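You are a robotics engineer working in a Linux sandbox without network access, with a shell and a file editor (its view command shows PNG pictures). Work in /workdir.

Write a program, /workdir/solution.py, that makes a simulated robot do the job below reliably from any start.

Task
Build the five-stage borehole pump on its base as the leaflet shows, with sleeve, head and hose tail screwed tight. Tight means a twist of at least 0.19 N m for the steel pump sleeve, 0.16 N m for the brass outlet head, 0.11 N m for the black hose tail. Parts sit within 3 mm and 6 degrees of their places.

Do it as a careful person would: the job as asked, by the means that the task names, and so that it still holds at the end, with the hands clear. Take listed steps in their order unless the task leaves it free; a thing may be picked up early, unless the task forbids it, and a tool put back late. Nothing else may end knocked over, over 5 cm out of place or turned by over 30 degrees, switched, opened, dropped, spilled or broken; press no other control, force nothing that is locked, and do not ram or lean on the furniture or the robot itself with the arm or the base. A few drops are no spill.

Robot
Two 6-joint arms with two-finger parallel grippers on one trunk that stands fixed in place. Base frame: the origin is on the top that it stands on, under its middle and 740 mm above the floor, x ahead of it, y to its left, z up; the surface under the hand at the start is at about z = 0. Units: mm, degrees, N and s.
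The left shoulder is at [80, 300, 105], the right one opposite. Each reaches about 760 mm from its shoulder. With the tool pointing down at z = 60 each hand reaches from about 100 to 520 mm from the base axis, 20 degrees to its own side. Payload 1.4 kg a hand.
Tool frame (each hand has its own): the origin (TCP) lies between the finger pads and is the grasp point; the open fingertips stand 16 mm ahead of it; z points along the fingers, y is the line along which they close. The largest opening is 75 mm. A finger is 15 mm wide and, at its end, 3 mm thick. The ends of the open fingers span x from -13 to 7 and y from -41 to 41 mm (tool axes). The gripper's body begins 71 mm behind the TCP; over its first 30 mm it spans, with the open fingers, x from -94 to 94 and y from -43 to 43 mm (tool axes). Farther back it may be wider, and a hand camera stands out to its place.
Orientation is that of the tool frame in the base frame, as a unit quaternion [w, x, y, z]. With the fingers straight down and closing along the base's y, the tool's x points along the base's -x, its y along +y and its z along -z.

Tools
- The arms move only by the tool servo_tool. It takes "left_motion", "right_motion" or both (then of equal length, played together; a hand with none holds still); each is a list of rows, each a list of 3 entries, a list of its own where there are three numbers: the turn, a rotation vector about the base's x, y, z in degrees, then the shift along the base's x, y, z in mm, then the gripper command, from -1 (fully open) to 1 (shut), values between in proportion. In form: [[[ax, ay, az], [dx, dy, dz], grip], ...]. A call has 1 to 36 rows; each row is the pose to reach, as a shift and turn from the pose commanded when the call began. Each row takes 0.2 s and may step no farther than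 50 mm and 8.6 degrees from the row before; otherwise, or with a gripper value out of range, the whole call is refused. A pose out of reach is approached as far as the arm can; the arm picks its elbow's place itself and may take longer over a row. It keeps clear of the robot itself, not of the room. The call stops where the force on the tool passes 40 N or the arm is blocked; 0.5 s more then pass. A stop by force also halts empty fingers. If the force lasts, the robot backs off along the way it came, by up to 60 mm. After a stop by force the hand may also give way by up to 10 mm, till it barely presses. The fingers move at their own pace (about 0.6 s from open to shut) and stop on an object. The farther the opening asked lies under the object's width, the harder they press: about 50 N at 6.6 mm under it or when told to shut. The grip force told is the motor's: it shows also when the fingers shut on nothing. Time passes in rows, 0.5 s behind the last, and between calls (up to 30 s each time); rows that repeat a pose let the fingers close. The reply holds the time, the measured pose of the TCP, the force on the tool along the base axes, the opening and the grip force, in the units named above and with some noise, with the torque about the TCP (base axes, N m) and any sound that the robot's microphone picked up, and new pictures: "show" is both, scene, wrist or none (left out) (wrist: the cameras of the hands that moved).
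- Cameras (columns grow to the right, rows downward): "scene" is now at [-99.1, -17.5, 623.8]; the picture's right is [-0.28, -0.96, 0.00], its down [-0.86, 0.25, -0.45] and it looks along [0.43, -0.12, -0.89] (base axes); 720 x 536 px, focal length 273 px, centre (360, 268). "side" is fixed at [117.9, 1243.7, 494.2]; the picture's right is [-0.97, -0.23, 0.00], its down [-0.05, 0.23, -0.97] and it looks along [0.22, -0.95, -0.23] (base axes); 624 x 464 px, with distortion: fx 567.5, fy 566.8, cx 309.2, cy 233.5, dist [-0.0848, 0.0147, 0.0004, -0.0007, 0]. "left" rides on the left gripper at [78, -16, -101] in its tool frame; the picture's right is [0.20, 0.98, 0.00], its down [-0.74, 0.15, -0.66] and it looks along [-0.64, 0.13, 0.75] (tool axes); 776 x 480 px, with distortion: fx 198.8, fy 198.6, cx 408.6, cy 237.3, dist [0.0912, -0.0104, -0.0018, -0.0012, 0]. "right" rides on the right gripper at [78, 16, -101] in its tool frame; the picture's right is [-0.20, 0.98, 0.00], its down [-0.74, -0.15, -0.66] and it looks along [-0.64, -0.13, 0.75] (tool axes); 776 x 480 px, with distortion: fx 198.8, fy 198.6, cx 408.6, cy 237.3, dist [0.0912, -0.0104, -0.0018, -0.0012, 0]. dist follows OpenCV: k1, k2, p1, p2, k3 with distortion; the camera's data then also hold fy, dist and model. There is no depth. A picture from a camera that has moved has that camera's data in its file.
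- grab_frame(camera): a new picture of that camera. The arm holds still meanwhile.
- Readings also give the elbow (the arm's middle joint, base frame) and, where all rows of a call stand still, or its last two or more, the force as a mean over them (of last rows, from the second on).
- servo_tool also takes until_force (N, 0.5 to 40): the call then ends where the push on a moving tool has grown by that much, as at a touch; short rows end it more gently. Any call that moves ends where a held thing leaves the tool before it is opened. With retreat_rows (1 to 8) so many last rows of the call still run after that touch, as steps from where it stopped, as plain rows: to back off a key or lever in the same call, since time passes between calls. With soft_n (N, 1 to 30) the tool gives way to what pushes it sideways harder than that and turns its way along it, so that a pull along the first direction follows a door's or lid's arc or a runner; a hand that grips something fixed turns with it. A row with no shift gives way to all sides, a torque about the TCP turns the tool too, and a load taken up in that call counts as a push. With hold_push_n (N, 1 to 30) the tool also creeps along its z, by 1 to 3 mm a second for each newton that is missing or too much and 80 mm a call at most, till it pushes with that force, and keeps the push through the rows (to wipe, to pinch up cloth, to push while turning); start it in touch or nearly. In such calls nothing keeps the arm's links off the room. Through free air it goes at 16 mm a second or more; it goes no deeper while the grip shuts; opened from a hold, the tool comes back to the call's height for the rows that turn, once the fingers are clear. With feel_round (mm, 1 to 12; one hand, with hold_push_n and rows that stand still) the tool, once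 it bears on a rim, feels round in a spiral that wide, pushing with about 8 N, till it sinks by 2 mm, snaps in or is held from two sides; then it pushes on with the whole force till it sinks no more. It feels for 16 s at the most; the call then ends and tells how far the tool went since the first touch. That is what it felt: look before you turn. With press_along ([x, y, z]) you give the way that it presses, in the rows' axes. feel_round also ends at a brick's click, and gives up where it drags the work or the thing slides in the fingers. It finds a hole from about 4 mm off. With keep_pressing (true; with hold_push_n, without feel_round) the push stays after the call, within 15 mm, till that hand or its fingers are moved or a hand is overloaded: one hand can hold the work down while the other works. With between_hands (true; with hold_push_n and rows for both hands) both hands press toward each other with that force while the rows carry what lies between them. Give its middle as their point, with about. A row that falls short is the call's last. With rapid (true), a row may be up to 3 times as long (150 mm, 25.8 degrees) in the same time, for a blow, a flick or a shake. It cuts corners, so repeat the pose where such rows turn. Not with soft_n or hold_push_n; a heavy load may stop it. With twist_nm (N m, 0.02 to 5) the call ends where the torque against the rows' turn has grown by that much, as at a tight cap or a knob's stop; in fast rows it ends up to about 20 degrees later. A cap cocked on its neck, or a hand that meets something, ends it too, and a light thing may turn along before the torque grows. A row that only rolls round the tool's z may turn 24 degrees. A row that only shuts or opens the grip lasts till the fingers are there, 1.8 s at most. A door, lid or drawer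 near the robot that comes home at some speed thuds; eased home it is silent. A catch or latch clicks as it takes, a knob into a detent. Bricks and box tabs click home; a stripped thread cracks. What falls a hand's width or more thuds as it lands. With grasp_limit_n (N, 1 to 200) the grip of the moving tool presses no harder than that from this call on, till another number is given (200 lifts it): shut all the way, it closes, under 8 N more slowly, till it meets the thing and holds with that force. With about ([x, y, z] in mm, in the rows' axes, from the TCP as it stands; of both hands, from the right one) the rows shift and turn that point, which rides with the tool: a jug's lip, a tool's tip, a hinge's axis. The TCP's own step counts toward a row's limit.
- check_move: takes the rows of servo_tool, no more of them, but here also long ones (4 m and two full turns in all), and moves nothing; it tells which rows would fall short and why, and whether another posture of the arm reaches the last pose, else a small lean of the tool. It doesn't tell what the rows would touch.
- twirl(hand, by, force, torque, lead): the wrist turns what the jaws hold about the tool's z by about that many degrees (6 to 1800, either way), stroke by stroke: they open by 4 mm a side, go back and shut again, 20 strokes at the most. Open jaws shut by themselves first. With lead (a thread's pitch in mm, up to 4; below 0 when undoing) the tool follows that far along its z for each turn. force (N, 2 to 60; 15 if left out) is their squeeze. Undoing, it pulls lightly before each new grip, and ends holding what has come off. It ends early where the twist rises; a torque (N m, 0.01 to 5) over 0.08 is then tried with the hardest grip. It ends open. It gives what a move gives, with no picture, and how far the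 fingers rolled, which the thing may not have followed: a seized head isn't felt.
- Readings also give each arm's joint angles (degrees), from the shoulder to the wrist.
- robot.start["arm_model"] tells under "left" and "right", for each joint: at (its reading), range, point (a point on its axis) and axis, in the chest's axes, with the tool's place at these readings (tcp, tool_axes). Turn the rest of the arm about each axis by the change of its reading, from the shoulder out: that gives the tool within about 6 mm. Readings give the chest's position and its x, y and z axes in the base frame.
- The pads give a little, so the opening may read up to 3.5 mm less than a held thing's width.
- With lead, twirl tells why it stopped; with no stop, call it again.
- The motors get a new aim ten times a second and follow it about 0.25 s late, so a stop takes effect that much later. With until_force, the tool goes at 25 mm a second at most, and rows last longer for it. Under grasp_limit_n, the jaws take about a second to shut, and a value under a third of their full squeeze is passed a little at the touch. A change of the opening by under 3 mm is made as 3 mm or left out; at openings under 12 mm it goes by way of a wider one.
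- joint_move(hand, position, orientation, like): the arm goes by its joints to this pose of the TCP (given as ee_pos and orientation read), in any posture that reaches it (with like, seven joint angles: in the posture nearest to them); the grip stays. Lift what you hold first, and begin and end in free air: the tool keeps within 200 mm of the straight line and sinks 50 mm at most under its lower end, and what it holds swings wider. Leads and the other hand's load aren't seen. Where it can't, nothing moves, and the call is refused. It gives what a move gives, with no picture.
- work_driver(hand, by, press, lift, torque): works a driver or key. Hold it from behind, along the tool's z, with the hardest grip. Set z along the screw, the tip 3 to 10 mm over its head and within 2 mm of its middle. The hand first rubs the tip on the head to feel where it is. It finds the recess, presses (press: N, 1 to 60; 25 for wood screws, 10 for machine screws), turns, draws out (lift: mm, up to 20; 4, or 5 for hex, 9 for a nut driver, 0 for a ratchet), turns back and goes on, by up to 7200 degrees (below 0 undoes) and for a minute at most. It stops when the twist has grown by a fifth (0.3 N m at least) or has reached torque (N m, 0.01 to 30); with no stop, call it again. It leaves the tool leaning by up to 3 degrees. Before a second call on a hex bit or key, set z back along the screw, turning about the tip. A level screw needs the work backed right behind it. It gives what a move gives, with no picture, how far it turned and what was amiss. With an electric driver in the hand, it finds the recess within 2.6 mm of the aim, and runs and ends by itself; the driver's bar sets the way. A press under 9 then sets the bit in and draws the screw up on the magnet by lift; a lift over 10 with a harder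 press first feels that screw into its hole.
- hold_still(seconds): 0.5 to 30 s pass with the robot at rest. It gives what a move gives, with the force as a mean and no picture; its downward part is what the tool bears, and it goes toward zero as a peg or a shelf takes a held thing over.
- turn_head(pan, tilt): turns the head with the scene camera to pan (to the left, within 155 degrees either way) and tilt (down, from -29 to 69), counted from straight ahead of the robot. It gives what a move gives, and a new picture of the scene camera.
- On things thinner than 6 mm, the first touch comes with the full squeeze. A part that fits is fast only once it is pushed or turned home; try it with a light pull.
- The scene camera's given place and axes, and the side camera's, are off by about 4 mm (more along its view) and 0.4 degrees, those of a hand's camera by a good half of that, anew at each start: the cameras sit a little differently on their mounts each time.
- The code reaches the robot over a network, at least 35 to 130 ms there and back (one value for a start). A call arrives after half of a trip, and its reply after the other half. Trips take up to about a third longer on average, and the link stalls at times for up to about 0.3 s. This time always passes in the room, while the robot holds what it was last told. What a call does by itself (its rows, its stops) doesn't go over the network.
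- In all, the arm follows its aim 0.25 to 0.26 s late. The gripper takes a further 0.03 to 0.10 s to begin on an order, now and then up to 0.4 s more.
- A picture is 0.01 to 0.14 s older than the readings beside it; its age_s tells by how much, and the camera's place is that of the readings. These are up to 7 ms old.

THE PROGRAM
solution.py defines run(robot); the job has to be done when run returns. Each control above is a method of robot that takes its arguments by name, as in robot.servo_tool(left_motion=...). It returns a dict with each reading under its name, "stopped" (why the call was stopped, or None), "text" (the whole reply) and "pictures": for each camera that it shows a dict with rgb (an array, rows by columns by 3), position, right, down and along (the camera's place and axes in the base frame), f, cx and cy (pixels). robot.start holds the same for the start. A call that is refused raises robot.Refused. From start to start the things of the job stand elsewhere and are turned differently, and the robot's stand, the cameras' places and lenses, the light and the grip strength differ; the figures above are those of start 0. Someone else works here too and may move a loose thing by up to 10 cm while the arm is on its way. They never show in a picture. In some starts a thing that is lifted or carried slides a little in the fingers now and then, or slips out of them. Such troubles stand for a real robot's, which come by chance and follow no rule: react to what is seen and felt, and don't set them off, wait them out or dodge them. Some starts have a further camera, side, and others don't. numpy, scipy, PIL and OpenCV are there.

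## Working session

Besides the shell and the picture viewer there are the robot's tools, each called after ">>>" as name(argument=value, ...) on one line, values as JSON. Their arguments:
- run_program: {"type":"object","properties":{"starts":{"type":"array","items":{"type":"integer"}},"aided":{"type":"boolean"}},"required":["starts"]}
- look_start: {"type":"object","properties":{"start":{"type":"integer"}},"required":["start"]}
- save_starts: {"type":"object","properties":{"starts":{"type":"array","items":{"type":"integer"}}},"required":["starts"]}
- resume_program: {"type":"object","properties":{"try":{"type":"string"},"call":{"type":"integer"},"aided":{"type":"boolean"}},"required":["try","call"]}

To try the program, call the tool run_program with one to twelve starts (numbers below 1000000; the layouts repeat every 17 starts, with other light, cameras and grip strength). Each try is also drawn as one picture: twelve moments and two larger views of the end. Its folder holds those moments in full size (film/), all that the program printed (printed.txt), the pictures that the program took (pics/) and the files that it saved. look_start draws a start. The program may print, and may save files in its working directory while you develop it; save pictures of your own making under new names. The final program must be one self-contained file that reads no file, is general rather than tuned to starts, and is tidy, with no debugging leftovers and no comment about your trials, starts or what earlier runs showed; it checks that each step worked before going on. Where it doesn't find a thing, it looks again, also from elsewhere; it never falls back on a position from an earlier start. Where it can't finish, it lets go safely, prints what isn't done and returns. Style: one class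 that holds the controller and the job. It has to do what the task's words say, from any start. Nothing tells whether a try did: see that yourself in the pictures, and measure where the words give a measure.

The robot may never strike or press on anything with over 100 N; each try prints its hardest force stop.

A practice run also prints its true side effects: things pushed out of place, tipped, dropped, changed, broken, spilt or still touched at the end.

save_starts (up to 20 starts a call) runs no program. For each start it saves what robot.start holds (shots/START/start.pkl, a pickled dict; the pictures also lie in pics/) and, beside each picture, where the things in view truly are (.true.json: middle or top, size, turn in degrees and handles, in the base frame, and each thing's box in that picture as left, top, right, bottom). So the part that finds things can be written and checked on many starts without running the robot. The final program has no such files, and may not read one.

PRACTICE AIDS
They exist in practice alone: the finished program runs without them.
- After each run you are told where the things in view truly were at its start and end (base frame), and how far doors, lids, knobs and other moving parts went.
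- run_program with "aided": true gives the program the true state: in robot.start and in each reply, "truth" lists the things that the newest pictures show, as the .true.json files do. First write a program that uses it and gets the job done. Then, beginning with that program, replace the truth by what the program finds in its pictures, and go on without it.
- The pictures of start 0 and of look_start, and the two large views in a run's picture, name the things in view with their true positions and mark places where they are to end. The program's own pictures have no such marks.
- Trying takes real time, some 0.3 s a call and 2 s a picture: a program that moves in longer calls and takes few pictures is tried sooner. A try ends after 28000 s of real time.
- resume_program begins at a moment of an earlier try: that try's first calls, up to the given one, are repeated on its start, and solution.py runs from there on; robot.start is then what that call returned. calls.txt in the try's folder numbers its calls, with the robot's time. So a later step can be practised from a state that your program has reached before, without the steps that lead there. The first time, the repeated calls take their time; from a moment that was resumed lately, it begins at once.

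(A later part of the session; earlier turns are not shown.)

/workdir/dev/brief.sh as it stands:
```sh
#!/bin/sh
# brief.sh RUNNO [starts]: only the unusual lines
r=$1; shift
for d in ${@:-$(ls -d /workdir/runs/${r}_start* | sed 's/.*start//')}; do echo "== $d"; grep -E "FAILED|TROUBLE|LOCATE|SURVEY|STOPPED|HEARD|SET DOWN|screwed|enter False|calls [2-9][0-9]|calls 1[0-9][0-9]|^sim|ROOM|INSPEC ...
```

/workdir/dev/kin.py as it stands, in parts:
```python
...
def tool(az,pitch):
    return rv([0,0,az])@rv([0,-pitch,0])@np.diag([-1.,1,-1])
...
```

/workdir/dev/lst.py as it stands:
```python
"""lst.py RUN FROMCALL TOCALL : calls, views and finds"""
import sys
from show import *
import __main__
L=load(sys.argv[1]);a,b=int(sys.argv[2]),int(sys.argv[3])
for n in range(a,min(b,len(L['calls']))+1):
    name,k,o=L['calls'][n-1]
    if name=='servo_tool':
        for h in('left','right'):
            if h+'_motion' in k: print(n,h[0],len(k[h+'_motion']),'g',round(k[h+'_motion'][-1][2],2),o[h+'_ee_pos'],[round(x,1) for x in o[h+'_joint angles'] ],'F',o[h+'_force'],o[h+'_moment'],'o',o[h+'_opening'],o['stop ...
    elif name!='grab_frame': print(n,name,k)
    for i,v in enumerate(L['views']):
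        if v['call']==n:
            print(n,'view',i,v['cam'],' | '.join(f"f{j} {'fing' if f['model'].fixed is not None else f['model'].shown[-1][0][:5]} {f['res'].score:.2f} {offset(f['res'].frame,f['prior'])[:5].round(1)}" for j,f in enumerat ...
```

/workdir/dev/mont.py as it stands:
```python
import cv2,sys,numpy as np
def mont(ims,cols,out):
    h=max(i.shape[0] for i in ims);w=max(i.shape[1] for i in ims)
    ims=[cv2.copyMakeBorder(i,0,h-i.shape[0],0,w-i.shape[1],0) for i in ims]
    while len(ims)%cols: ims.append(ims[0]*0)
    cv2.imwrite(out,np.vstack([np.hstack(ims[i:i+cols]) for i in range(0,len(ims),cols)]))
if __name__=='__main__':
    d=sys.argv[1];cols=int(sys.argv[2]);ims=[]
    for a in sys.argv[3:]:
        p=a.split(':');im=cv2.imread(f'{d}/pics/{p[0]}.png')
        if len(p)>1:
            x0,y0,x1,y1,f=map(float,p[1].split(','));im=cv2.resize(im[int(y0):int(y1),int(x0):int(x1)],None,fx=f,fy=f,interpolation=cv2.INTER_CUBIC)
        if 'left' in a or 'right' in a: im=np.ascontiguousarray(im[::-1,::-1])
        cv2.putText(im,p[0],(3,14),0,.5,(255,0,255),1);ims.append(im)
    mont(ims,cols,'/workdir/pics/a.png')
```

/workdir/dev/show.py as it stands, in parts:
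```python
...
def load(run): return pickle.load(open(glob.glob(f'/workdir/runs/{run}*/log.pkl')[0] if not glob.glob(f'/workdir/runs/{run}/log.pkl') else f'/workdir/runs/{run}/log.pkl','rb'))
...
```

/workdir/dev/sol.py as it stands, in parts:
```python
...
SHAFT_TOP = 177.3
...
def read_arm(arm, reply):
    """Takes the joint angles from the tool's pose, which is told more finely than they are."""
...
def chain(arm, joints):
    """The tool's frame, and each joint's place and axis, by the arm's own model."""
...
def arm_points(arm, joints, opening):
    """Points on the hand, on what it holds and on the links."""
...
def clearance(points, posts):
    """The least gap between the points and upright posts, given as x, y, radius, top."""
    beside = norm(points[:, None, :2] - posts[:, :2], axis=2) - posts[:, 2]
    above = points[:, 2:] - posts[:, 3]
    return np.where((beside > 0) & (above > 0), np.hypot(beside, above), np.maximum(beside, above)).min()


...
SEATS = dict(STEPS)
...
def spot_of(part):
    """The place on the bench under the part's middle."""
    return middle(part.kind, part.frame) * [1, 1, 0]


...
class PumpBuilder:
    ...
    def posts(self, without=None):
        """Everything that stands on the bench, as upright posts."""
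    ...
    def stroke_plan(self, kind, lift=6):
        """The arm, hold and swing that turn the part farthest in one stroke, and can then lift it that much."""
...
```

```bash
cd /workdir/dev; ./brief.sh 034 367 362 | head -120
```

```text
== 367
[238 550s]   LOWER FAILED 108.4 r [  0.    2.6 146.3] tilt [-1.4  0.3] F [-0.4 -0.7  4.4] o 16.0
[238 550s] TROUBLE it doesn't slide home
[243 560s]   draw_off True r [  1.5   1.8 191.5] tilt [ 0.1 -0.1] F [-0.7 -0.2 -1.9] o 16.0
[249 576s]  SET DOWN impeller [190.  40.   9.] t0 b0 s2.00
[641 1531s]   INSPECT [-1.  -0.  -4.9  0.1  1.8] 3.0 
[656 1569s]  SET DOWN head [400. 430.  19.] t0 b0 s2.00
[656 1569s] ===== 13 head  REVERSED
[716 1760s]   unscrewed l [-6.6  3.8 92.1] tilt [ 2.4 -1.1] F [ 2.2  0.4 -2.5] o 59.2
[728 1802s]   draw_off True l [ -0.9  -0.1 192.2] tilt [0.4 0. ] F [-1.9 -0.  -4.7] o 59.2
[729 1805s] TROUBLE there is no room to set a part down
[730 1807s]   draw_off True l [ -2.2   1.7 319.1] tilt [-0.5  0.1] F [-0.9  0.3 -4.7] o 59.2
[731 1809s]   draw_off True l [ -2.1   1.6 319.2] tilt [-0.5  0.1] F [-0.5  0.2 -4.6] o 59.2
[732 1810s]   draw_off True l [ -2.1   1.7 319.5] tilt [-0.4  0. ] F [-0.8  0.2 -4.8] o 59.2
[733 1812s]   draw_off True l [ -2.1   1.7 319.6] tilt [-0.4  0. ] F [-1.8 -0.  -5.3] o 59.2
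[734 1813s]   draw_off True l [ -2.    1.5 319.5] tilt [-0.4  0.1] F [-1.2 -0.2 -5.6] o 59.2
[736 1816s]   draw_off True l [ -2.    1.5 319.7] tilt [-0.4  0.1] F [-0.8 -0.1 -4.4] o 59.2
[737 1818s]   draw_off True l [ -1.9   1.5 319.8] tilt [-0.4  0.1] F [-1.6 -0.1 -3.9] o 59.2
[738 1819s]   draw_off True l [ -1.9   1.5 319.9] tilt [-0.3  0.1] F [-0.9  1.5 -4. ] o 59.2
[739 1821s]   draw_off True l [ -1.8   1.5 320. ] tilt [-0.3  0.1] F [-0.7 -0.8 -3.9] o 59.2
[740 1822s]   draw_off True l [ -1.8   1.4 320.5] tilt [-0.3  0.1] F [-0.6  0.8 -4. ] o 59.2
[741 1824s]   draw_off True l [ -1.8   1.3 320.6] tilt [-0.3  0.1] F [-1.5  0.1 -4.4] o 59.2
[742 1826s]   draw_off True l [ -1.7   1.4 320.7] tilt [-0.3  0.1] F [-1.8 -0.2 -4.8] o 59.2
Not done: fit the sleeve, fit the head, fit the valve, fit the tail (there is no room to set a part down).
sim 1826 real 4891 cpu 654
== 362
[101 276s]   LOCATE diffuser [ 392. -106.    9.] t1 b-113 s0.49 None
[103 279s]   LOCATE diffuser [ 393. -107.    9.] t1 b-105 s0.50 None
[190 415s]   enter False calls 72 rim 78.7 r [ 2.2  0.6 80.2] tilt [-0.7  0.1] F [-5.1  0.6 10.7] o 52.7
[190 415s] TROUBLE it doesn't find its way in
   STOPPED 192 stopped in row 3 (right hand): the force on the tool passed its limit at 40 N (the readings are from after the
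[196 427s]   draw_off True r [  0.4  -0.8 212.8] tilt [-1.   0.1] F [-2.5 -0.2 -2.3] o 52.7
[202 443s]  SET DOWN diffuser [ 420. -330.   10.] t0 b0 s2.00
[206 467s]   LOCATE diffuser [ 419. -328.    7.] t1 b41 s0.46 None
[208 470s]   LOCATE diffuser [ 418. -330.    7.] t1 b40 s0.45 None
[277 639s]   LOCATE diffuser [ 459. -443.    8.] t1 b51 s0.49 None
[356 827s]   LOCATE diffuser [ 357. -234.    7.] t1 b59 s0.47 None
[568 1424s]  SET DOWN sleeve [410. 400.  30.] t90 b111 s2.00
sim 2301 real 5225 cpu 843
```

View /workdir/runs/034_start367/film.png

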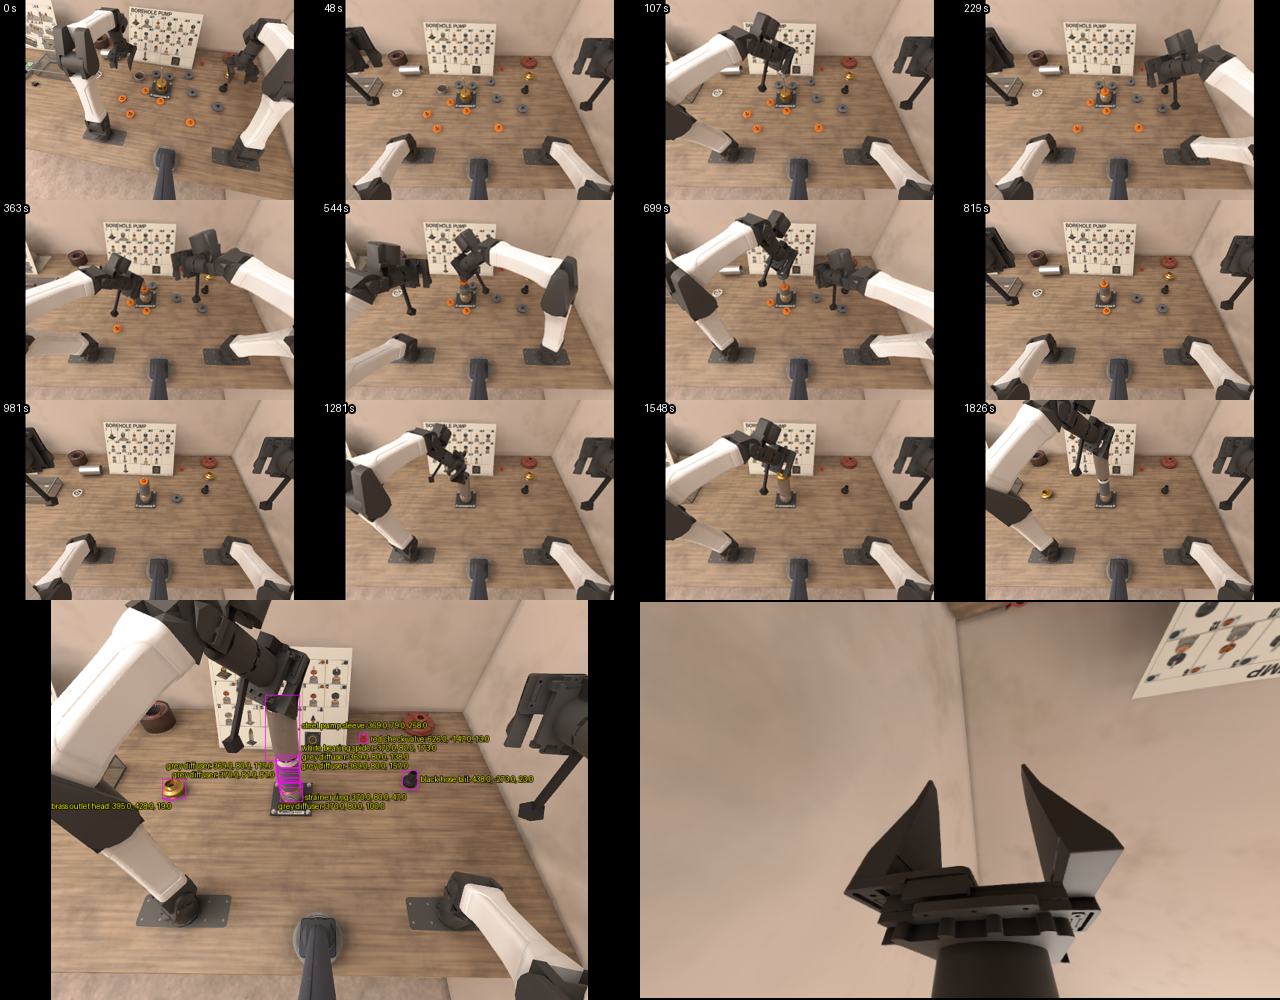

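```bash
cd /workdir/dev; ls ../runs/034_start367/state* | tail -4; ./brief.sh 034 357 358 359 360 363 365 368 370 372 373 | head -150
```

```text
../runs/034_start367/state_601_1465.00.pkl
../runs/034_start367/state_64_136.30.pkl
../runs/034_start367/state_656_1569.30.pkl
../runs/034_start367/state_99_222.80.pkl
== 357
[103 271s]   LOCATE None None
[103 271s] PICK FAILED 75.0 
[542 1392s]   screwed sleeve right 2.994444444444444
   STOPPED 568 stopped in row 6 (left hand): the held thing left the tool; the commanded pose is now the measured one
[568 1437s] TROUBLE a part slipped out of the fingers
[573 1449s] ===== 13 head DOUBT 
[577 1456s]   INSPECT [  6.2   5.4   0.2  12.7 -15.9] 0.63 
[581 1475s]   LOCATE head [376. -17. 205.] t21 b-141 s0.49 None
[592 1499s]  SET DOWN head [ 420. -240.   19.] t0 b0 s2.00
[596 1510s]   LOCATE head [ 422. -239.   17.] t1 b48 s0.60 None
[638 1566s]   enter True calls 30 rim 187.5 r [  0.3   0.2 184.1] tilt [-0.1 -0.1] F [ 1.2 -0.3 -0.8] o 59.0
sim 2119 real 4891 cpu 679
== 358
[220 554s]   LOCATE None None
[220 554s] PICK FAILED 74.9 
sim 1996 real 4730 cpu 682
== 359
[467 1217s]   enter True calls 20 rim 177.3 l [ -1.8  -0.3 166.2] tilt [ 0.1 -0. ] F [-0.8 -0.1 -1. ] o 59.5
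[481 1251s]   INSPECT [-0.1  0.  -1.2  0.2  1.4] 3.0 
[757 1794s]   LOCATE None None
[757 1794s] PICK FAILED 75.0 
sim 2077 real 4808 cpu 691
== 360
[334 824s]   enter True calls 24 rim 135.7 r [  0.1  -0.5 128.5] tilt [-0.6 -0. ] F [1.7 0.7 1.7] o 52.7
[405 1035s]   enter True calls 21 rim 154.7 r [ -0.1  -0.2 151.3] tilt [-1.1 -0. ] F [-0.1  0.6  2.7] o 52.7
sim 2044 real 4836 cpu 685
== 363
[35 96s]   LOCATE strainer [508. 241.  11.] t0 b-140 s0.50 None
[139 370s]   LOCATE None None
[139 370s] PICK FAILED 75.1 
[305 779s]   LOCATE diffuser [ 208. -271.   15.] t0 b92 s0.50 None
[365 939s]   LOCATE diffuser [ 145. -189.   14.] t1 b52 s0.50 None
sim 2058 real 4837 cpu 711
== 365
[599 1448s]   INSPECT [-0.4 -0.6 -5.6  0.1  1.1] 3.0 
[614 1488s]  SET DOWN head [ 400. -430.   19.] t0 b0 s2.00
[614 1488s] ===== 13 head  REVERSED
[674 1680s]   unscrewed r [-6.9 -1.9 90.9] tilt [ 2.5 -0.2] F [ 3.5 -0.4 -2. ] o 59.5
[686 1726s]   draw_off True r [  0.5   0.1 193. ] tilt [ 0.  -0.1] F [-1.3  0.5 -5.9] o 59.5
   STOPPED 691 stopped in row 5 (right hand): the arm was blocked (forearm on something outside); the commanded pose is now t
[691 1760s] GLIDE FAILED set_down
   STOPPED 692 stopped in row 19 (right hand): the arm was blocked (forearm on something outside); the commanded pose is now 
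[692 1764s] GLIDE FAILED set_down
[694 1767s]  SET DOWN sleeve [ 350. -280.   30.] t90 b-68 s2.00
[694 1767s] ===== 11 spider DOUBT 
[700 1782s]   INSPECT [ 0.8 -0.3  0.5 -0.5 -0.2] 3.0 
[985 2358s]  HAND SURVEY right 2
sim 2670 real 5779 cpu 760
== 368
[164 382s]   LOWER FAILED 89.4 l [  0.9  -1.8 100.2] tilt [-1.3  1.2] F [-3.8 -2.9  8.4] o 16.0
[164 382s] TROUBLE it doesn't slide home
[171 396s]   draw_off True l [  0.2  -0.1 189.4] tilt [0.2 0.1] F [-1.7  0.1 -1.6] o 16.0
[177 413s]  SET DOWN impeller [170.  10.   9.] t0 b0 s2.00
[243 581s]   LOCATE None None
[243 581s] PICK FAILED 75.0 
   STOPPED 256 stopped in row 4 (right hand): the held thing left the tool; the commanded pose is now the measured one
[256 617s] TROUBLE a part slipped out of the fingers
[262 641s]   LOCATE impeller [245. 136.   8.] t0 b130 s0.84 None
[318 778s]   LOCATE impeller [582. 296.  10.] t1 b-131 s0.84 None
[376 929s]   LOCATE impeller [181. 280.  14.] t1 b-89 s0.76 None
[420 1050s]  SET DOWN diffuser [ 390. -180.   10.] t0 b0 s2.00
sim 2136 real 4662 cpu 615
== 370
[384 930s]  SET DOWN diffuser [ 410. -200.   10.] t0 b0 s2.00
[439 1111s]   enter True calls 38 rim 154.7 r [ -0.5   0.7 147.4] tilt [-0.4  0. ] F [ 2.3 -0.2 -0.5] o 52.7
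[448 1147s]   LOCATE None None
[448 1147s] PICK FAILED 75.1 
[452 1164s]  HAND SURVEY right 4
[455 1180s]  HAND SURVEY left 4
[458 1197s]  HAND SURVEY right 4
[461 1212s]  HAND SURVEY left 5
[462 1224s]  MAKE ROOM for spider [518. 184.   6.] t0 b0 s1.00 by sleeve [452. 141.  30.] t90 b140 s1.31
[464 1235s]   LOCATE None None
[464 1235s] PICK FAILED 75.1 
[468 1252s]  HAND SURVEY right 4
[471 1268s]  HAND SURVEY left 5
[472 1277s]  MAKE ROOM for spider [797. 245.   6.] t0 b0 s1.12 by None
[475 1290s]  HAND SURVEY right 4
[478 1306s]  HAND SURVEY left 4
[481 1321s]  HAND SURVEY right 4
[484 1336s]  HAND SURVEY left 5
[485 1347s]  MAKE ROOM for spider [517. 198.   6.] t0 b0 s1.08 by sleeve [471. 128.  30.] t90 b150 s1.13
[487 1359s]   LOCATE None None
[487 1359s] PICK FAILED 75.1 
[491 1376s]  HAND SURVEY right 4
[494 1391s]  HAND SURVEY left 4
[497 1406s]  HAND SURVEY right 4
[500 1421s]  HAND SURVEY left 5
[838 2112s] GLIDE FAILED back_off
[839 2115s] GLIDE FAILED back_off
sim 2387 real 5161 cpu 835
== 372
[347 834s]  SET DOWN impeller [190.  40.   9.] t0 b0 s2.00
[474 1222s]   INSPECT [-0.1 -0.4  0.2  1.3  1.4] 3.0 
[623 1516s]   INSPECT [-0.3 -0.6 -0.9  0.5  0.1] 3.0 
[901 1981s]   screwed head right None
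[901 1981s] TROUBLE its thread doesn't take
[904 1987s] ===== 13 head DOUBT 
[906 1991s]   INSPECT [ 0.1 -0.5  1.1 -0.2  0.2] 3.0 
[1230 2518s]   screwed head right None
[1230 2518s] TROUBLE its thread doesn't take
[1233 2524s] ===== 13 head DOUBT 
[1235 2528s]   INSPECT [ 0.4 -0.3  1.5  0.   0.5] 3.0 
[1532 3017s]   screwed head right None
[1532 3017s] TROUBLE its thread doesn't take
[1535 3023s] ===== 13 head DOUBT 
[1537 3028s]   INSPECT [-0.2 -0.1 -7.3  0.5  0.3] 3.0 
[1552 3062s]  SET DOWN head [190.  40.  19.] t0 b0 s2.00
[1552 3062s] ===== 13 head  REVERSED
[1613 3254s]   unscrewed r [-5.8  0.3 94.4] tilt [ 2.  -0.8] F [ 1.5 -0.3 -1.6] o 59.5
[1628 3309s]   draw_off True r [ -0.7  -0.  192.2] tilt [ 0.2 -0. ] F [-0.4 -0.5 -5.3] o 59.5
[1635 3347s]  SET DOWN sleeve [370. 100.  30.] t90 b-20 s2.00
[1635 3347s] ===== 11 spider DOUBT 
[1638 3358s]   INSPECT [ 0.1 -0.2  1.4 -0.7 -0.8] 3.0 
sim 4206 real 7293 cpu 768
== 373
[140 325s]   LOCATE None None
[140 325s] PICK FAILED 75.0 
   STOPPED 454 stopped in row 3 (left hand): the arm was blocked; the commanded pose is now the measured one
[454 1153s] GLIDE FAILED centre
[454 1153s] TROUBLE the hand can't hold it square
[459 1162s]   draw_off False l [ -3.9  -1.  168.1] tilt [ 3.6 -0.1] F [ 0.3  0.3 -3.8] o 59.6
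[462 1171s] ===== 12 sleeve DOUBT 
[466 1178s]   INSPECT [ 0.1  0.3 -0.4  0.4  1.3] 3.0 
[612 1463s]   INSPECT [-0.1 -0.  -4.8  0.1  1.4] 3.0 
[627 1503s]  SET DOWN head [ 410. -400.   19.] t0 b0 s2.00
[627 1503s] ===== 13 head  REVERSED
[688 1694s]   unscrewed r [-5.8 -1.2 92.2] tilt [ 2.4 -0.4] F [ 2.8 -0.5 -2.3] o 59.4
[703 1747s]   draw_off True r [ -0.4  -0.8 193.1] tilt [0.2 0.1] F [-2.2 -0.  -4.7] o 59.4
[710 1774s]  SET DOWN sleeve [340.  70.  30.] t90 b-19 s2.00
[710 1774s] ===== 11 spider DOUBT 
[715 1788s]   INSPECT [ 0.4  0.4  0.1 -0.   0.5] 3.0 
[1005 2375s]  HAND SURVEY right 0
[1008 2383s]  HAND SURVEY left 0
[1011 2390s]  HAND SURVEY left 1
[1027 2432s]  SET DOWN valve [ 410. -400.   13.] t0 b0 s2.00
sim 2744 real 5995 cpu 766
```

```bash
cd /workdir/dev; cat show.py; cat > t67.py <<'E'
import pickle,glob,sys,numpy as np
import sol
from sol import *
np.set_printoptions(precision=1,suppress=True,linewidth=200)
f=sorted(glob.glob('/workdir/runs/034_start367/state_729_*'))[0] if glob.glob('/workdir/runs/034_start367/state_729_*') else None
print(sorted(glob.glob('/workdir/runs/034_start367/state_*'))[-6:])
st,n=pickle.load(open(glob.glob('/workdir/runs/034_start367/state_656_*')[0],'rb'))
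d=PumpBuilder.__new__(PumpBuilder);d.__dict__.update(st)
print([(p.kind,spot_of(p)) for p in d.parts],len(d.furniture))
print(d.stroke_plan('sleeve',SHAFT_TOP + 15 - SEATS['sleeve']))
print((d.bare[::3,::3]/10).astype(int))
E
OMP_NUM_THREADS=1 python3 t67.py; python3 lst.py 034_start367 716 730 | cut -c1-200
```

```text
"""show.py RUN COLS SIZE item...   item: fN (find N overlay), vN[:span[:z]] (view N round the pump), wN (whole view)"""
import sys,pickle,glob,numpy as np,cv2
from sol import *
from mont import mont
np.set_printoptions(precision=2,suppress=True,linewidth=200)
def load(run): return pickle.load(open(glob.glob(f'/workdir/runs/{run}*/log.pkl')[0] if not glob.glob(f'/workdir/runs/{run}/log.pkl') else f'/workdir/runs/{run}/log.pkl','rb'))
def view_of(L,n,f=None):
    d=L['views'][n];e=f or d
    return SimpleNamespace(rgb=cv2.imdecode(d['png'],1).astype(np.float32),frame=e['frame'].copy(),hidden=cv2.imdecode(e['hidden'],0),tones=None,field=None,focal=d['focal'],centre=d['centre'],dist=d['dist'])
def zoom(view,centre,span,size,pts=(),text='',mask=False):
    C=view.frame[:3,3];a=unit(np.array(centre)-C);r=unit(np.cross(a,UP));d=np.cross(a,r);D=norm(centre-C)
    g=(np.arange(size)-size/2)*span/size;px=project(view,centre+g[None,:,None]*r+g[:,None,None]*d)
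    im=np.clip(255*(np.clip(sample(view.rgb,px),0,255)/255)**.8,0,255).astype(np.uint8)[...,::-1].copy()
    if mask: im[cv2.Canny((sample(view.hidden.astype(np.float32),px)>.5).astype(np.uint8)*255,50,100)>0]=(255,200,0)
    for k,p in enumerate(pts):
        q=p-C;z=q@a
        for u,v in zip(q@r/z*D*size/span+size/2,q@d/z*D*size/span+size/2): cv2.circle(im,(int(u*16),int(v*16)),14,[(0,255,0),(255,0,255),(255,255,0)][k%3],-1,cv2.LINE_AA,4)
    cv2.putText(im,text,(3,14),0,.5,(0,255,255),1)
    return im
def draw(L,it,size):
    p=it[1:].split(':');n=int(p[0])
    if it[0]=='f':
        f=L['finds'][n];v=view_of(L,f['view'],f);F=f['res'].frame;P=in_picture(v,edges(f['model'],v,F),F)[0]
        A=apply(F,edges(f['model'],v,F)[:,:3]);c=(A.min(0)+A.max(0))/2
        return zoom(v,c,float(p[1]) if len(p)>1 else max(np.ptp(A,axis=0).max()*1.35,60),size,[P],f"{it} v{f['view']} {f['res'].score:.2f}",True)
    v=view_of(L,n);d=L['views'][n]
    if it[0]=='w':
        im=v.rgb[...,::-1].astype(np.uint8);im=im if d['cam']=='scene' else im[::-1,::-1]
        return cv2.resize(im,None,fx=size/480,fy=size/480)
    top=max(z+height(k) for k,z in d['built'])
    return zoom(v,d['base'][:3,3]+UP*(float(p[2]) if len(p)>2 else top),float(p[1]) if len(p)>1 else 90,size,(),it+' '+d['cam'])
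if __name__=='__main__':
    L=load(sys.argv[1]);mont([draw(L,it,int(sys.argv[3])) for it in sys.argv[4:]],int(sys.argv[2]),'/workdir/pics/a.png')
['/workdir/runs/034_start367/state_464_1137.50.pkl', '/workdir/runs/034_start367/state_495_1232.90.pkl', '/workdir/runs/034_start367/state_601_1465.00.pkl', '/workdir/runs/034_start367/state_64_136.30.pkl', '/workdir/runs/034_start367/state_656_1569.30.pkl', '/workdir/runs/034_start367/state_99_222.80.pkl']
[('valve', array([ 627.7, -145.9,    0. ])), ('tail', array([ 439.6, -268.6,    0. ])), ('head', array([400., 430.,   0.]))] 176
(namespace(name='left', real=array([ True,  True, False,  True,  True,  True,  True]), zero=array([ 0.6, 24.5, 76.1, 80.1, 89.4,  0.8]), tool=array([[ -1. ,  -0. ,  -0. , 394.2],
       [ -0. ,   1. ,  -0. , 294.3],
       [  0. ,  -0. ,  -1. , 119.4],
       [  0. ,   0. ,   0. ,   1. ]]), limits=array([[-148.,  173.],
       [ -88.,  118.],
       [   2.,  175.],
       [ -88.,   88.],
       [   2.,  178.],
       [-118.,  118.]]), points=array([[ 60. , 299.8,  64.1],
       [ 80. , 299.6, 105. ],
       [189.6, 298.5, 345.2],
       [441.4, 296. , 359.1],
       [479.9, 295.7, 284.6],
       [440. , 295.7, 249.8]]), axes=array([[ 0.,  0., -1.],
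       [ 0.,  1.,  0.],
       [ 0.,  1.,  0.],
       [ 0.,  1.,  0.],
       [ 1., -0., -0.],
       [ 0.,  0.,  1.]]), offsets=array([-0.7, -0.1, -0.2, -3.9, -1.8, -3.4]), shift=array([-11.4,  -1.5,   0. ]), sights=[(array([ 34.7, -24.6, 115.7,  59.4,  88.7,   0.2]), array([[  0.5,   0.9,  -0.1,  10.1],
       [  0.3,  -0. ,   1. , -89.6],
       [  0.8,  -0.5,  -0.3, 296.9],
       [  0. ,   0. ,   0. ,   1. ]]), array([[  1. ,   0. ,   0. , 377.6],
       [ -0. ,   1. ,  -0. ,  80.3],
       [ -0. ,   0. ,   1. ,  50. ],
       [  0. ,   0. ,   0. ,   1. ]]), array([[ 1. ,  0. ,  0.1,  0. ,  0. , -0. ],
       [ 0. ,  1. , -0. , -0. ,  0. , -0. ],
       [ 0. ,  0. ,  1. , -0. , -0. , -0. ],
       [ 0. ,  0. ,  0. ,  3.1, -0.3, -0.1],
       [ 0. ,  0. ,  0. ,  0. ,  2.9,  0.2],
       [ 0. ,  0. ,  0. ,  0. ,  0. ,  2.8]])), (array([ 14.3,  -5.6, 113.7,  47.5,  58.3, -43.8]), array([[  0.9,   0.5,  -0.1,  -9.4],
       [  0.2,  -0. ,   1. , -80.6],
       [  0.5,  -0.9,  -0.1, 213.5],
       [  0. ,   0. ,   0. ,   1. ]]), array([[  1. ,   0. ,   0. , 377.6],
       [ -0. ,   1. ,  -0. ,  80.3],
       [ -0. ,   0. ,   1. ,  50. ],
       [  0. ,   0. ,   0. ,   1. ]]), array([[ 1. ,  0. ,  0. , -0. , -0. , -0. ],
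       [ 0. ,  1. , -0. ,  0. ,  0. , -0. ],
       [ 0. ,  0. ,  1. ,  0. ,  0. ,  0. ],
       [ 0. ,  0. ,  0. ,  3.1, -0.1, -0. ],
       [ 0. ,  0. ,  0. ,  0. ,  3.3,  0. ],
       [ 0. ,  0. ,  0. ,  0. ,  0. ,  3.2]])), (array([ 52.7,  -7.7, 116.4,  46.6, 123.5,  47.3]), array([[ -0.2,   1. ,  -0.1,  -8.1],
       [  0.1,   0.2,   1. , -73.1],
       [  1. ,   0.2,  -0.1, 217.6],
       [  0. ,   0. ,   0. ,   1. ]]), array([[  1. ,   0. ,   0. , 377.6],
       [ -0. ,   1. ,  -0. ,  80.3],
       [ -0. ,   0. ,   1. ,  50. ],
       [  0. ,   0. ,   0. ,   1. ]]), array([[ 1. , -0. ,  0. ,  0. ,  0. , -0. ],
       [ 0. ,  1. ,  0. ,  0. , -0. , -0. ],
       [ 0. ,  0. ,  1. , -0. ,  0. ,  0. ],
       [ 0. ,  0. ,  0. ,  3.3,  0. , -0.1],
       [ 0. ,  0. ,  0. ,  0. ,  3. ,  0. ],
       [ 0. ,  0. ,  0. ,  0. ,  0. ,  3.2]])), (array([ 33.6, -23.9, 142. ,  11.4,  90.2,   2.9]), array([[  0.5,   0.9,  -0.2,   3.6],
       [ -0. ,   0.2,   1. , -72.5],
       [  0.9,  -0.4,   0.1, 186.5],
       [  0. ,   0. ,   0. ,   1. ]]), array([[  1. ,   0. ,   0. , 377.6],
       [ -0. ,   1. ,  -0. ,  80.3],
       [ -0. ,   0. ,   1. ,  50. ],
       [  0. ,   0. ,   0. ,   1. ]]), array([[ 1. ,  0. ,  0. ,  0. ,  0. , -0. ],
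       [ 0. ,  1. , -0. , -0. ,  0. , -0. ],
       [ 0. ,  0. ,  1. ,  0. ,  0. ,  0. ],
       [ 0. ,  0. ,  0. ,  3.3, -0.1, -0.1],
       [ 0. ,  0. ,  0. ,  0. ,  3.2, -0. ],
       [ 0. ,  0. ,  0. ,  0. ,  0. ,  3.2]])), (array([34. , -7.5, 99.3, 60.8, 91.7,  1.6]), array([[   0.4,    0.9,   -0.1,   -0.7],
       [   0.3,   -0. ,    0.9, -119.6],
       [   0.9,   -0.4,   -0.3,  238.6],
       [   0. ,    0. ,    0. ,    1. ]]), array([[  1. ,   0. ,   0. , 377.6],
       [ -0. ,   1. ,  -0. ,  80.3],
       [ -0. ,   0. ,   1. ,  50. ],
       [  0. ,   0. ,   0. ,   1. ]]), array([[ 1. ,  0. ,  0. , -0. , -0.1, -0. ],
       [ 0. ,  1. , -0. ,  0. ,  0. , -0. ],
       [ 0. ,  0. ,  1. ,  0. ,  0.1,  0. ],
       [ 0. ,  0. ,  0. ,  3.2, -0.2, -0.1],
       [ 0. ,  0. ,  0. ,  0. ,  3.1,  0. ],
       [ 0. ,  0. ,  0. ,  0. ,  0. ,  3.2]])), (array([ 57.9, -15.2, 102. ,  76.2, 113.2,  46.5]), array([[ -0. ,   1. ,  -0.1, -15.5],
       [  0.3,   0.1,   0.9, -90.8],
       [  0.9,  -0. ,  -0.3, 334.6],
       [  0. ,   0. ,   0. ,   1. ]]), array([[  1. ,   0. ,   0. , 377.6],
       [ -0. ,   1. ,  -0. ,  80.3],
       [ -0. ,   0. ,   1. ,  50. ],
       [  0. ,   0. ,   0. ,   1. ]]), array([[ 0.9,  0. ,  0.1,  0. , -0. , -0. ],
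       [ 0. ,  1. , -0. ,  0. ,  0. , -0. ],
       [ 0. ,  0. ,  0.9, -0. ,  0. , -0. ],
       [ 0. ,  0. ,  0. ,  3.2, -0.1, -0.1],
       [ 0. ,  0. ,  0. ,  0. ,  2.6,  0.1],
       [ 0. ,  0. ,  0. ,  0. ,  0. ,  2.9]]))], local=array([0., 0., 0.]), grip=-1.0, held=None, joints=array([-19.6,  -5.1, 129.2,  16.3,  92.4,   4. ]), opening=74.9, force=array([-0.1, -0.3, -0.7]), moment=array([ 0., -0.,  0.]), aim=array([-19.7,  -5.8, 127.9,  17.6,  92.2,   3.8]), mount=array([[  0.2,  -0.7,  -0.6,  77.1],
       [  1. ,   0.2,   0.1, -13.8],
       [  0. ,  -0.7,   0.8, -98.5],
       [  0. ,   0. ,   0. ,   1. ]])), array([[ -0.7,   0. ,   0.7,  -5.1],
       [  0. ,   1. ,   0. ,   0. ],
       [ -0.7,   0. ,  -0.7, 114.3],
       [  0. ,   0. ,   0. ,   1. ]]), 50)
[[ 0  1  1  0  0  0  0  0  0  0  0  0  1  1  1  1  1  1  1  1  1  1  1  1  1  0  0  0  0  0  0  0  0  1  1]
 [ 1  3  2  0  0  0  0  0  1  2  2  2  3  4  4  4  4  4  4  4  4  4  4  4  3  3  3  1  0  0  0  0  1  3  3]
 [ 1  4  3  1  0  0  0  0  2  4  5  5  5  7  7  7  7  7  7  7  7  7  7  7  6  6  5  3  1  0  0  1  2  4  3]
 [ 1  4  5  2  2  1  2  2  4  6  8  8  8  9 10 10 10 10 10 10 10 10 10  9  9  9  7  4  2  2  2  4  4  6  3]
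 [ 1  4  5  2  2  4  4  5  6  8 10 11 11 12 13 13 12 10 10 10 10 10 10 10 12 11  9  7  5  5  5  6  7  6  3]
 [ 1  4  5  2  1  4  7  8  9 10 12 14 14 15 14 12  9  7  7  7  7  7  7  7  9 11 11  9  8  8  8  9  9  6  3]
 [ 1  4  6  4  4  5  7 10 11 13 14 15 17 16 13 10  7  5  4  4  4  4  4  5  7 10 12 11 11 11 11 11  9  6  3]
 [ 1  4  7  7  7  7  9 11 11 11 11 13 15 16 13 10  7  4  1  1  1  1  1  3  6  9 12 14 14 14 14 12  9  6  3]
 [ 1  4  7 10 10 10 10  8  8  8  9 11 13 15 13 10  7  4  1  0  0  0  1  3  6  9 12 15 17 17 15 12  9  6  3]
 [ 1  4  7 10 12 10  8  6  5  5  7  9 11 13 13 10  7  4  1  0  0  0  0  3  6  9 12 15 18 18 15 12  9  6  3]
 [ 1  4  7 10 11  8  6  4  2  2  4  7  9 12 13 10  7  4  1  0  0  0  0  3  6  9 12 15 18 18 15 12  9  6  3]
 [ 1  4  7 10 10  8  5  2  0  1  3  6  9 12 13 10  7  4  1  0  0  0  0  3  6  9 12 15 16 16 15 12  9  6  3]
 [ 1  4  7 10 10  7  4  2  0  1  3  6  9 12 12 10  7  4  2  1  0  0  1  4  6  9 12 13 13 13 13 12  9  6  3]
 [ 1  4  7  9  7  6  4  1  1  2  4  7 10 10  9  9  8  6  4  1  0  0  0  3  6  8 10 10 10 10 10 11  9  6  3]
 [ 1  4  7  8  5  3  2  1  2  4  7  8  8  7  6  6  6  6  4  1  0  0  0  2  5  7  7  7  7  7  8  8  8  6  3]
 [ 1  4  5  5  4  2  0  0  2  5  5  5  5  5  3  3  3  3  3  2  0  0  0  2  4  4  4  4  4  4  5  5  5  5  3]
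 [ 1  2  2  2  2  1  0  0  2  2  2  2  2  2  2  0  0  0  0  0  0  0  0  1  1  1  1  1  1  2  2  2  2  2  2]]
716 l 19 g 1.0 [373.0, 91.1, 201.1] [42.8, 2.3, 0.0, 90.7, 54.3, 118.4, 31.0] F [2.0, -0.9, -2.5] [0.0, -0.02, 0.01] o 59.2 
717 r 12 g -1.0 [389.9, -94.7, 243.8] [26.7, -11.9, 0.0, 105.0, 30.1, 78.1, 1.5] F [-1.1, -0.7, 0.4] [-0.04, 0.03, 0.0] o 74.9 
718 l 33 g 1.0 [371.9, 91.6, 211.4] [34.2, -3.1, 0.0, 94.6, 47.9, 91.4, 2.0] F [-0.4, -0.5, -3.8] [0.04, 0.01, 0.02] o 59.2 
719 view 202 left f327 sleev 0.70 [ 1.4  0.1  0.5  0.3 -1.7] | f328 spide 0.30 [-0.5  3.1 -1.9 -0.   0. ]
720 view 203 right f329 sleev 0.77 [ 1.7 -3.8  0.7  0.  -0.6] | f330 spide 0.52 [ 1.2 -0.6 -0.8  0.1  0.2]
721 l 12 g 1.0 [373.5, 91.7, 242.3] [33.6, 0.7, 0.0, 82.6, 57.7, 90.6, 2.0] F [-1.0, 0.1, -4.7] [-0.04, -0.03, -0.04] o 59.2 
722 view 204 left f331 sleev 0.73 [-0.6  0.   0.6  0.3  0.7] | f332 spide 0.21 [-0.5  0.8  0.6  0.   0. ]
723 view 205 right f333 sleev 0.80 [ 0.6 -2.  -1.2 -0.8 -0.3] | f334 spide 0.61 [ 0.4 -0.8 -1.3  0.2 -0.1]
724 l 8 g 1.0 [373.4, 91.2, 264.4] [33.8, 3.0, 0.0, 74.6, 63.6, 90.8, 1.9] F [-1.3, 2.0, -5.2] [0.0, -0.04, -0.02] o 59.2 
725 view 206 left f335 sleev 0.76 [-1.   0.1  1.   0.3  0.7] | f336 spide 0.24 [-0.7 -0.9 -1.3  0.  -0. ]
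726 view 207 right f337 sleev 0.84 [ 1.  -1.1 -1.  -0.9 -0.3] | f338 spide 0.63 [ 0.7  0.2 -1.9 -0.   0. ]
727 l 7 g 1.0 [372.3, 92.3, 287.2] [33.6, 5.5, 0.0, 66.1, 69.6, 90.3, 1.8] F [-1.1, 1.0, -5.2] [-0.02, -0.01, 0.0] o 59.2 
728 l 4 g 1.0 [373.0, 91.9, 297.8] [33.6, 7.2, 0.0, 61.3, 72.6, 90.4, 1.8] F [-1.6, 1.1, -4.7] [0.0, -0.02, -0.03] o 59.2 
729 r 13 g -1.0 [264.4, -356.1, 359.8] [-15.1, -44.6, 0.0, 99.6, 54.8, 90.1, -0.6] F [1.4, 0.1, -1.3] [0.0, -0.02, -0.03] o 74.9 
730 r 5 g -1.0 [264.4, -355.6, 359.3] [-15.0, -44.6, 0.0, 99.6, 54.9, 90.1, -0.5] F [0.0, 0.1, 0.5] [0.04, 0.02, 0.01] o 74.9 
```

```bash
cd /workdir/dev; python3 lst.py 034_start365 686 695 | cut -c1-260; python3 - <<'E'
from show import *
L=load('034_start365')
for n in (689,691,692,693): print(n,L['calls'][n-1][2].get('right_elbow'))
print([ (i,v['call'],v['cam']) for i,v in enumerate(L['views']) if 684<v['call']<705])
E
ls ../runs/034_start365/ ../runs/034_start365/film; sed -n 686,695p ../runs/034_start365/calls.txt | cut -c1-200
```

```text
686 r 5 g 1.0 [369.6, -23.1, 314.6] [42.5, 14.8, 0.0, 49.7, 72.2, 91.7, -0.3] F [-1.3, -0.5, -5.9] [0.02, -0.01, -0.06] o 59.5 
687 l 12 g -1.0 [262.8, 353.9, 360.2] [-14.5, -44.9, 0.0, 99.5, 55.2, 90.7, 0.4] F [0.4, -0.5, -0.6] [-0.01, -0.03, -0.05] o 75.0 
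688 r 27 g 1.0 [333.6, -215.8, 104.4] [45.9, 15.4, 0.0, 110.6, 71.1, 131.3, -58.8] F [0.0, -0.5, -1.0] [0.16, 0.13, -0.02] o 59.5 
689 r 3 g 1.0 [338.4, -217.9, 109.0] [46.1, 16.4, 0.0, 110.6, 71.2, 135.0, -57.7] F [-1.5, -4.1, 1.9] [0.17, 0.11, 0.01] o 59.5 
690 view 200 right f331 sleev 0.65 [-0.7 -0.4  0.6 -0.   0.5]
691 r 8 g 1.0 [337.2, -217.9, 108.7] [45.9, 15.3, 0.0, 111.0, 70.5, 133.8, -58.1] F [-0.3, -1.4, -2.2] [0.09, 0.08, 0.05] o 59.5 stopped in row 5 (right hand): the arm was blocked (forearm on something outside); the commanded pose is now the measured one
692 r 22 g 1.0 [339.5, -210.9, 90.2] [46.0, 14.7, 0.0, 113.9, 63.1, 132.0, -58.0] F [0.3, -0.9, -1.2] [0.07, 0.05, 0.0] o 59.5 stopped in row 19 (right hand): the arm was blocked (forearm on something outside); the commanded pose is now the measured one
693 r 3 g -1.0 [339.0, -210.5, 90.7] [46.0, 14.4, 0.0, 113.9, 63.1, 131.6, -58.0] F [0.4, -1.8, 1.2] [-0.02, 0.02, -0.03] o 74.5 
694 r 6 g -1.0 [335.5, -218.3, 108.6] [46.0, 16.4, 0.0, 110.1, 72.6, 133.3, -58.5] F [-0.8, -1.9, 0.9] [0.02, 0.03, -0.05] o 74.5 
695 r 27 g -1.0 [261.8, -353.9, 338.9] [-17.8, -47.3, 0.0, 104.9, 53.5, 85.7, -2.8] F [0.3, 1.1, -2.6] [-0.04, 0.03, 0.01] o 74.5 
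689 [125.1, -232.1, 358.2]
691 [122.0, -235.9, 359.9]
692 [120.9, -237.0, 360.2]
693 [119.0, -239.1, 361.0]
[(200, 690, 'right'), (201, 699, 'left'), (202, 700, 'right'), (203, 703, 'scene')]
../runs/034_start365/:
calls.txt
film
film.png
log.pkl
out.txt
pics
printed.txt
solution.py
state_0_0.00.pkl
state_1016_2406.00.pkl
state_1047_2454.10.pkl
state_134_318.70.pkl
state_164_392.80.pkl
state_197_472.10.pkl
state_235_561.70.pkl
state_266_636.10.pkl
state_296_707.70.pkl
state_32_84.50.pkl
state_330_797.50.pkl
state_364_888.90.pkl
state_392_961.60.pkl
state_417_1034.70.pkl
state_453_1159.80.pkl
state_564_1386.00.pkl
state_614_1488.50.pkl
state_64_141.50.pkl
state_694_1767.40.pkl
state_700_1781.70.pkl
state_734_1866.10.pkl
state_844_2088.80.pkl
state_875_2134.50.pkl
state_981_2349.60.pkl
state_98_239.60.pkl

../runs/034_start365/film:
00_0s.png
01_84s.png
02_202s.png
03_325s.png
04_573s.png
05_811s.png
06_1032s.png
07_1368s.png
08_1794s.png
09_2093s.png
10_2354s.png
11_2670s.png
686 1726.0 s servo_tool
687 1729.1 s servo_tool
688 1756.8 s servo_tool
689 1758.0 s servo_tool
690 1758.1 s grab_frame
691 1760.1 s servo_tool
692 1764.4 s servo_tool
693 1765.6 s servo_tool
694 1767.4 s servo_tool
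695 1773.6 s servo_tool
```

```bash
cd /workdir/dev; cat > t68.py <<'E'
import pickle,glob,sys,numpy as np
from show import *
st,n=pickle.load(open(glob.glob('/workdir/runs/034_start365/state_694_*')[0],'rb'))
d=PumpBuilder.__new__(PumpBuilder);d.__dict__.update(st)
L=load('034_start365');arm=d.arms[1]
print(d.base[:3,3],arm.offsets,arm.shift)
for n in (688,689,691,692,693,694):
    read_arm(arm,L['calls'][n-1][2]);tool,pl,ax=chain(arm,arm.joints+arm.offsets)
    print(n,tool[:3,3]+arm.shift,'\n',(pl+arm.shift)[2:].round().tolist())
    P=arm_points(arm,arm.joints,60);posts=d.posts(d.parts[-1])
    c=[clearance(p[None],posts) for p in P];i=np.argmin(c);print('  ',c[i],P[i],i,len(P))
    print('   ',[(round(clearance(P,p[None]),1),p.round().tolist()) for p in posts if clearance(P,p[None])<45])
print([(p.kind,spot_of(p)) for p in d.parts])
E
python3 t68.py; python3 show.py 034_start365 2 480 w200 w203
```

```text
[370.81 -23.15   0.02] [-1.08 -0.36  0.91  0.4  -1.7   0.37] [ 1.03 -1.91  0.  ]
688 [ 329.21 -225.35   99.95] 
 [[124.0, -239.0, 360.0], [289.0, -75.0, 262.0], [299.0, -65.0, 180.0], [282.0, -113.0, 166.0]]
   26.04410846847008 [344.17 -65.13 179.77] 415 421
    [(np.float64(43.6), [371.0, -23.0, 33.0, 70.0]), (np.float64(43.2), [371.0, -23.0, 7.0, 177.0]), (np.float64(42.8), [371.0, -23.0, 22.0, 89.0]), (np.float64(37.8), [371.0, -23.0, 28.0, 89.0]), (np.float64(35.7), [371.0, -23.0, 22.0, 108.0]), (np.float64(29.8), [371.0, -23.0, 28.0, 108.0]), (np.float64(35.4), [371.0, -23.0, 22.0, 127.0]), (np.float64(29.4), [371.0, -23.0, 28.0, 127.0]), (np.float64(35.4), [371.0, -23.0, 22.0, 146.0]), (np.float64(29.4), [371.0, -23.0, 28.0, 146.0]), (np.float64(31.3), [371.0, -23.0, 22.0, 165.0]), (np.float64(26.0), [371.0, -23.0, 28.0, 165.0])]
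689 [ 334.16 -227.75  104.48] 
 [[127.0, -236.0, 359.0], [290.0, -73.0, 257.0], [299.0, -64.0, 174.0], [284.0, -113.0, 163.0]]
   22.278033925104694 [343.91 -63.62 173.9 ] 415 421
    [(np.float64(44.3), [371.0, -23.0, 33.0, 70.0]), (np.float64(42.0), [371.0, -23.0, 7.0, 177.0]), (np.float64(41.3), [371.0, -23.0, 22.0, 89.0]), (np.float64(36.2), [371.0, -23.0, 28.0, 89.0]), (np.float64(35.6), [371.0, -23.0, 22.0, 108.0]), (np.float64(29.6), [371.0, -23.0, 28.0, 108.0]), (np.float64(35.6), [371.0, -23.0, 22.0, 127.0]), (np.float64(29.6), [371.0, -23.0, 28.0, 127.0]), (np.float64(35.6), [371.0, -23.0, 22.0, 146.0]), (np.float64(29.6), [371.0, -23.0, 28.0, 146.0]), (np.float64(28.0), [371.0, -23.0, 22.0, 165.0]), (np.float64(22.3), [371.0, -23.0, 28.0, 165.0])]
691 [ 332.93 -227.6   104.11] 
 [[124.0, -240.0, 360.0], [288.0, -76.0, 261.0], [299.0, -65.0, 179.0], [283.0, -114.0, 166.0]]
   25.76261293950826 [344.06 -65.49 178.67] 415 421
    [(np.float64(43.5), [371.0, -23.0, 7.0, 177.0]), (np.float64(43.8), [371.0, -23.0, 22.0, 89.0]), (np.float64(38.9), [371.0, -23.0, 28.0, 89.0]), (np.float64(36.3), [371.0, -23.0, 22.0, 108.0]), (np.float64(30.4), [371.0, -23.0, 28.0, 108.0]), (np.float64(35.8), [371.0, -23.0, 22.0, 127.0]), (np.float64(29.8), [371.0, -23.0, 28.0, 127.0]), (np.float64(35.8), [371.0, -23.0, 22.0, 146.0]), (np.float64(29.8), [371.0, -23.0, 28.0, 146.0]), (np.float64(31.1), [371.0, -23.0, 22.0, 165.0]), (np.float64(25.8), [371.0, -23.0, 28.0, 165.0])]
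692 [ 335.37 -220.48   85.37] 
 [[122.0, -241.0, 361.0], [283.0, -81.0, 253.0], [299.0, -65.0, 172.0], [284.0, -112.0, 154.0]]
   22.54935061226834 [343.92 -64.89 171.69] 415 421
    [(np.float64(35.7), [371.0, -23.0, 33.0, 70.0]), (np.float64(43.1), [371.0, -23.0, 7.0, 177.0]), (np.float64(42.7), [371.0, -23.0, 31.0, 61.0]), (np.float64(35.6), [371.0, -23.0, 22.0, 89.0]), (np.float64(30.7), [371.0, -23.0, 28.0, 89.0]), (np.float64(29.6), [371.0, -23.0, 22.0, 108.0]), (np.float64(23.6), [371.0, -23.0, 28.0, 108.0]), (np.float64(29.6), [371.0, -23.0, 22.0, 127.0]), (np.float64(23.6), [371.0, -23.0, 28.0, 127.0]), (np.float64(29.6), [371.0, -23.0, 22.0, 146.0]), (np.float64(23.6), [371.0, -23.0, 28.0, 146.0]), (np.float64(28.4), [371.0, -23.0, 22.0, 165.0]), (np.float64(22.5), [371.0, -23.0, 28.0, 165.0])]
693 [ 334.86 -220.03   85.86] 
 [[121.0, -242.0, 361.0], [283.0, -81.0, 254.0], [299.0, -65.0, 174.0], [283.0, -112.0, 156.0]]
   23.376757326207997 [343.93 -65.15 173.67] 415 421
    [(np.float64(36.4), [371.0, -23.0, 33.0, 70.0]), (np.float64(43.3), [371.0, -23.0, 7.0, 177.0]), (np.float64(43.4), [371.0, -23.0, 31.0, 61.0]), (np.float64(36.6), [371.0, -23.0, 22.0, 89.0]), (np.float64(31.8), [371.0, -23.0, 28.0, 89.0]), (np.float64(29.6), [371.0, -23.0, 22.0, 108.0]), (np.float64(23.6), [371.0, -23.0, 28.0, 108.0]), (np.float64(29.5), [371.0, -23.0, 22.0, 127.0]), (np.float64(23.5), [371.0, -23.0, 28.0, 127.0]), (np.float64(29.5), [371.0, -23.0, 22.0, 146.0]), (np.float64(23.5), [371.0, -23.0, 28.0, 146.0]), (np.float64(29.1), [371.0, -23.0, 22.0, 165.0]), (np.float64(23.4), [371.0, -23.0, 28.0, 165.0])]
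694 [ 331.13 -228.04  104.22] 
 [[127.0, -236.0, 359.0], [291.0, -73.0, 259.0], [299.0, -64.0, 176.0], [283.0, -114.0, 165.0]]
   23.55155663277898 [344.42 -64.39 176.14] 415 421
    [(np.float64(42.4), [371.0, -23.0, 7.0, 177.0]), (np.float64(42.5), [371.0, -23.0, 22.0, 89.0]), (np.float64(37.3), [371.0, -23.0, 28.0, 89.0]), (np.float64(37.0), [371.0, -23.0, 22.0, 108.0]), (np.float64(31.0), [371.0, -23.0, 28.0, 108.0]), (np.float64(37.0), [371.0, -23.0, 22.0, 127.0]), (np.float64(31.0), [371.0, -23.0, 28.0, 127.0]), (np.float64(37.0), [371.0, -23.0, 22.0, 146.0]), (np.float64(31.0), [371.0, -23.0, 28.0, 146.0]), (np.float64(29.1), [371.0, -23.0, 22.0, 165.0]), (np.float64(23.6), [371.0, -23.0, 28.0, 165.0])]
[('tail', array([ 472.88, -196.83,    0.  ])), ('head', array([ 400., -430.,    0.])), ('sleeve', array([ 350., -280.,    0.]))]
```

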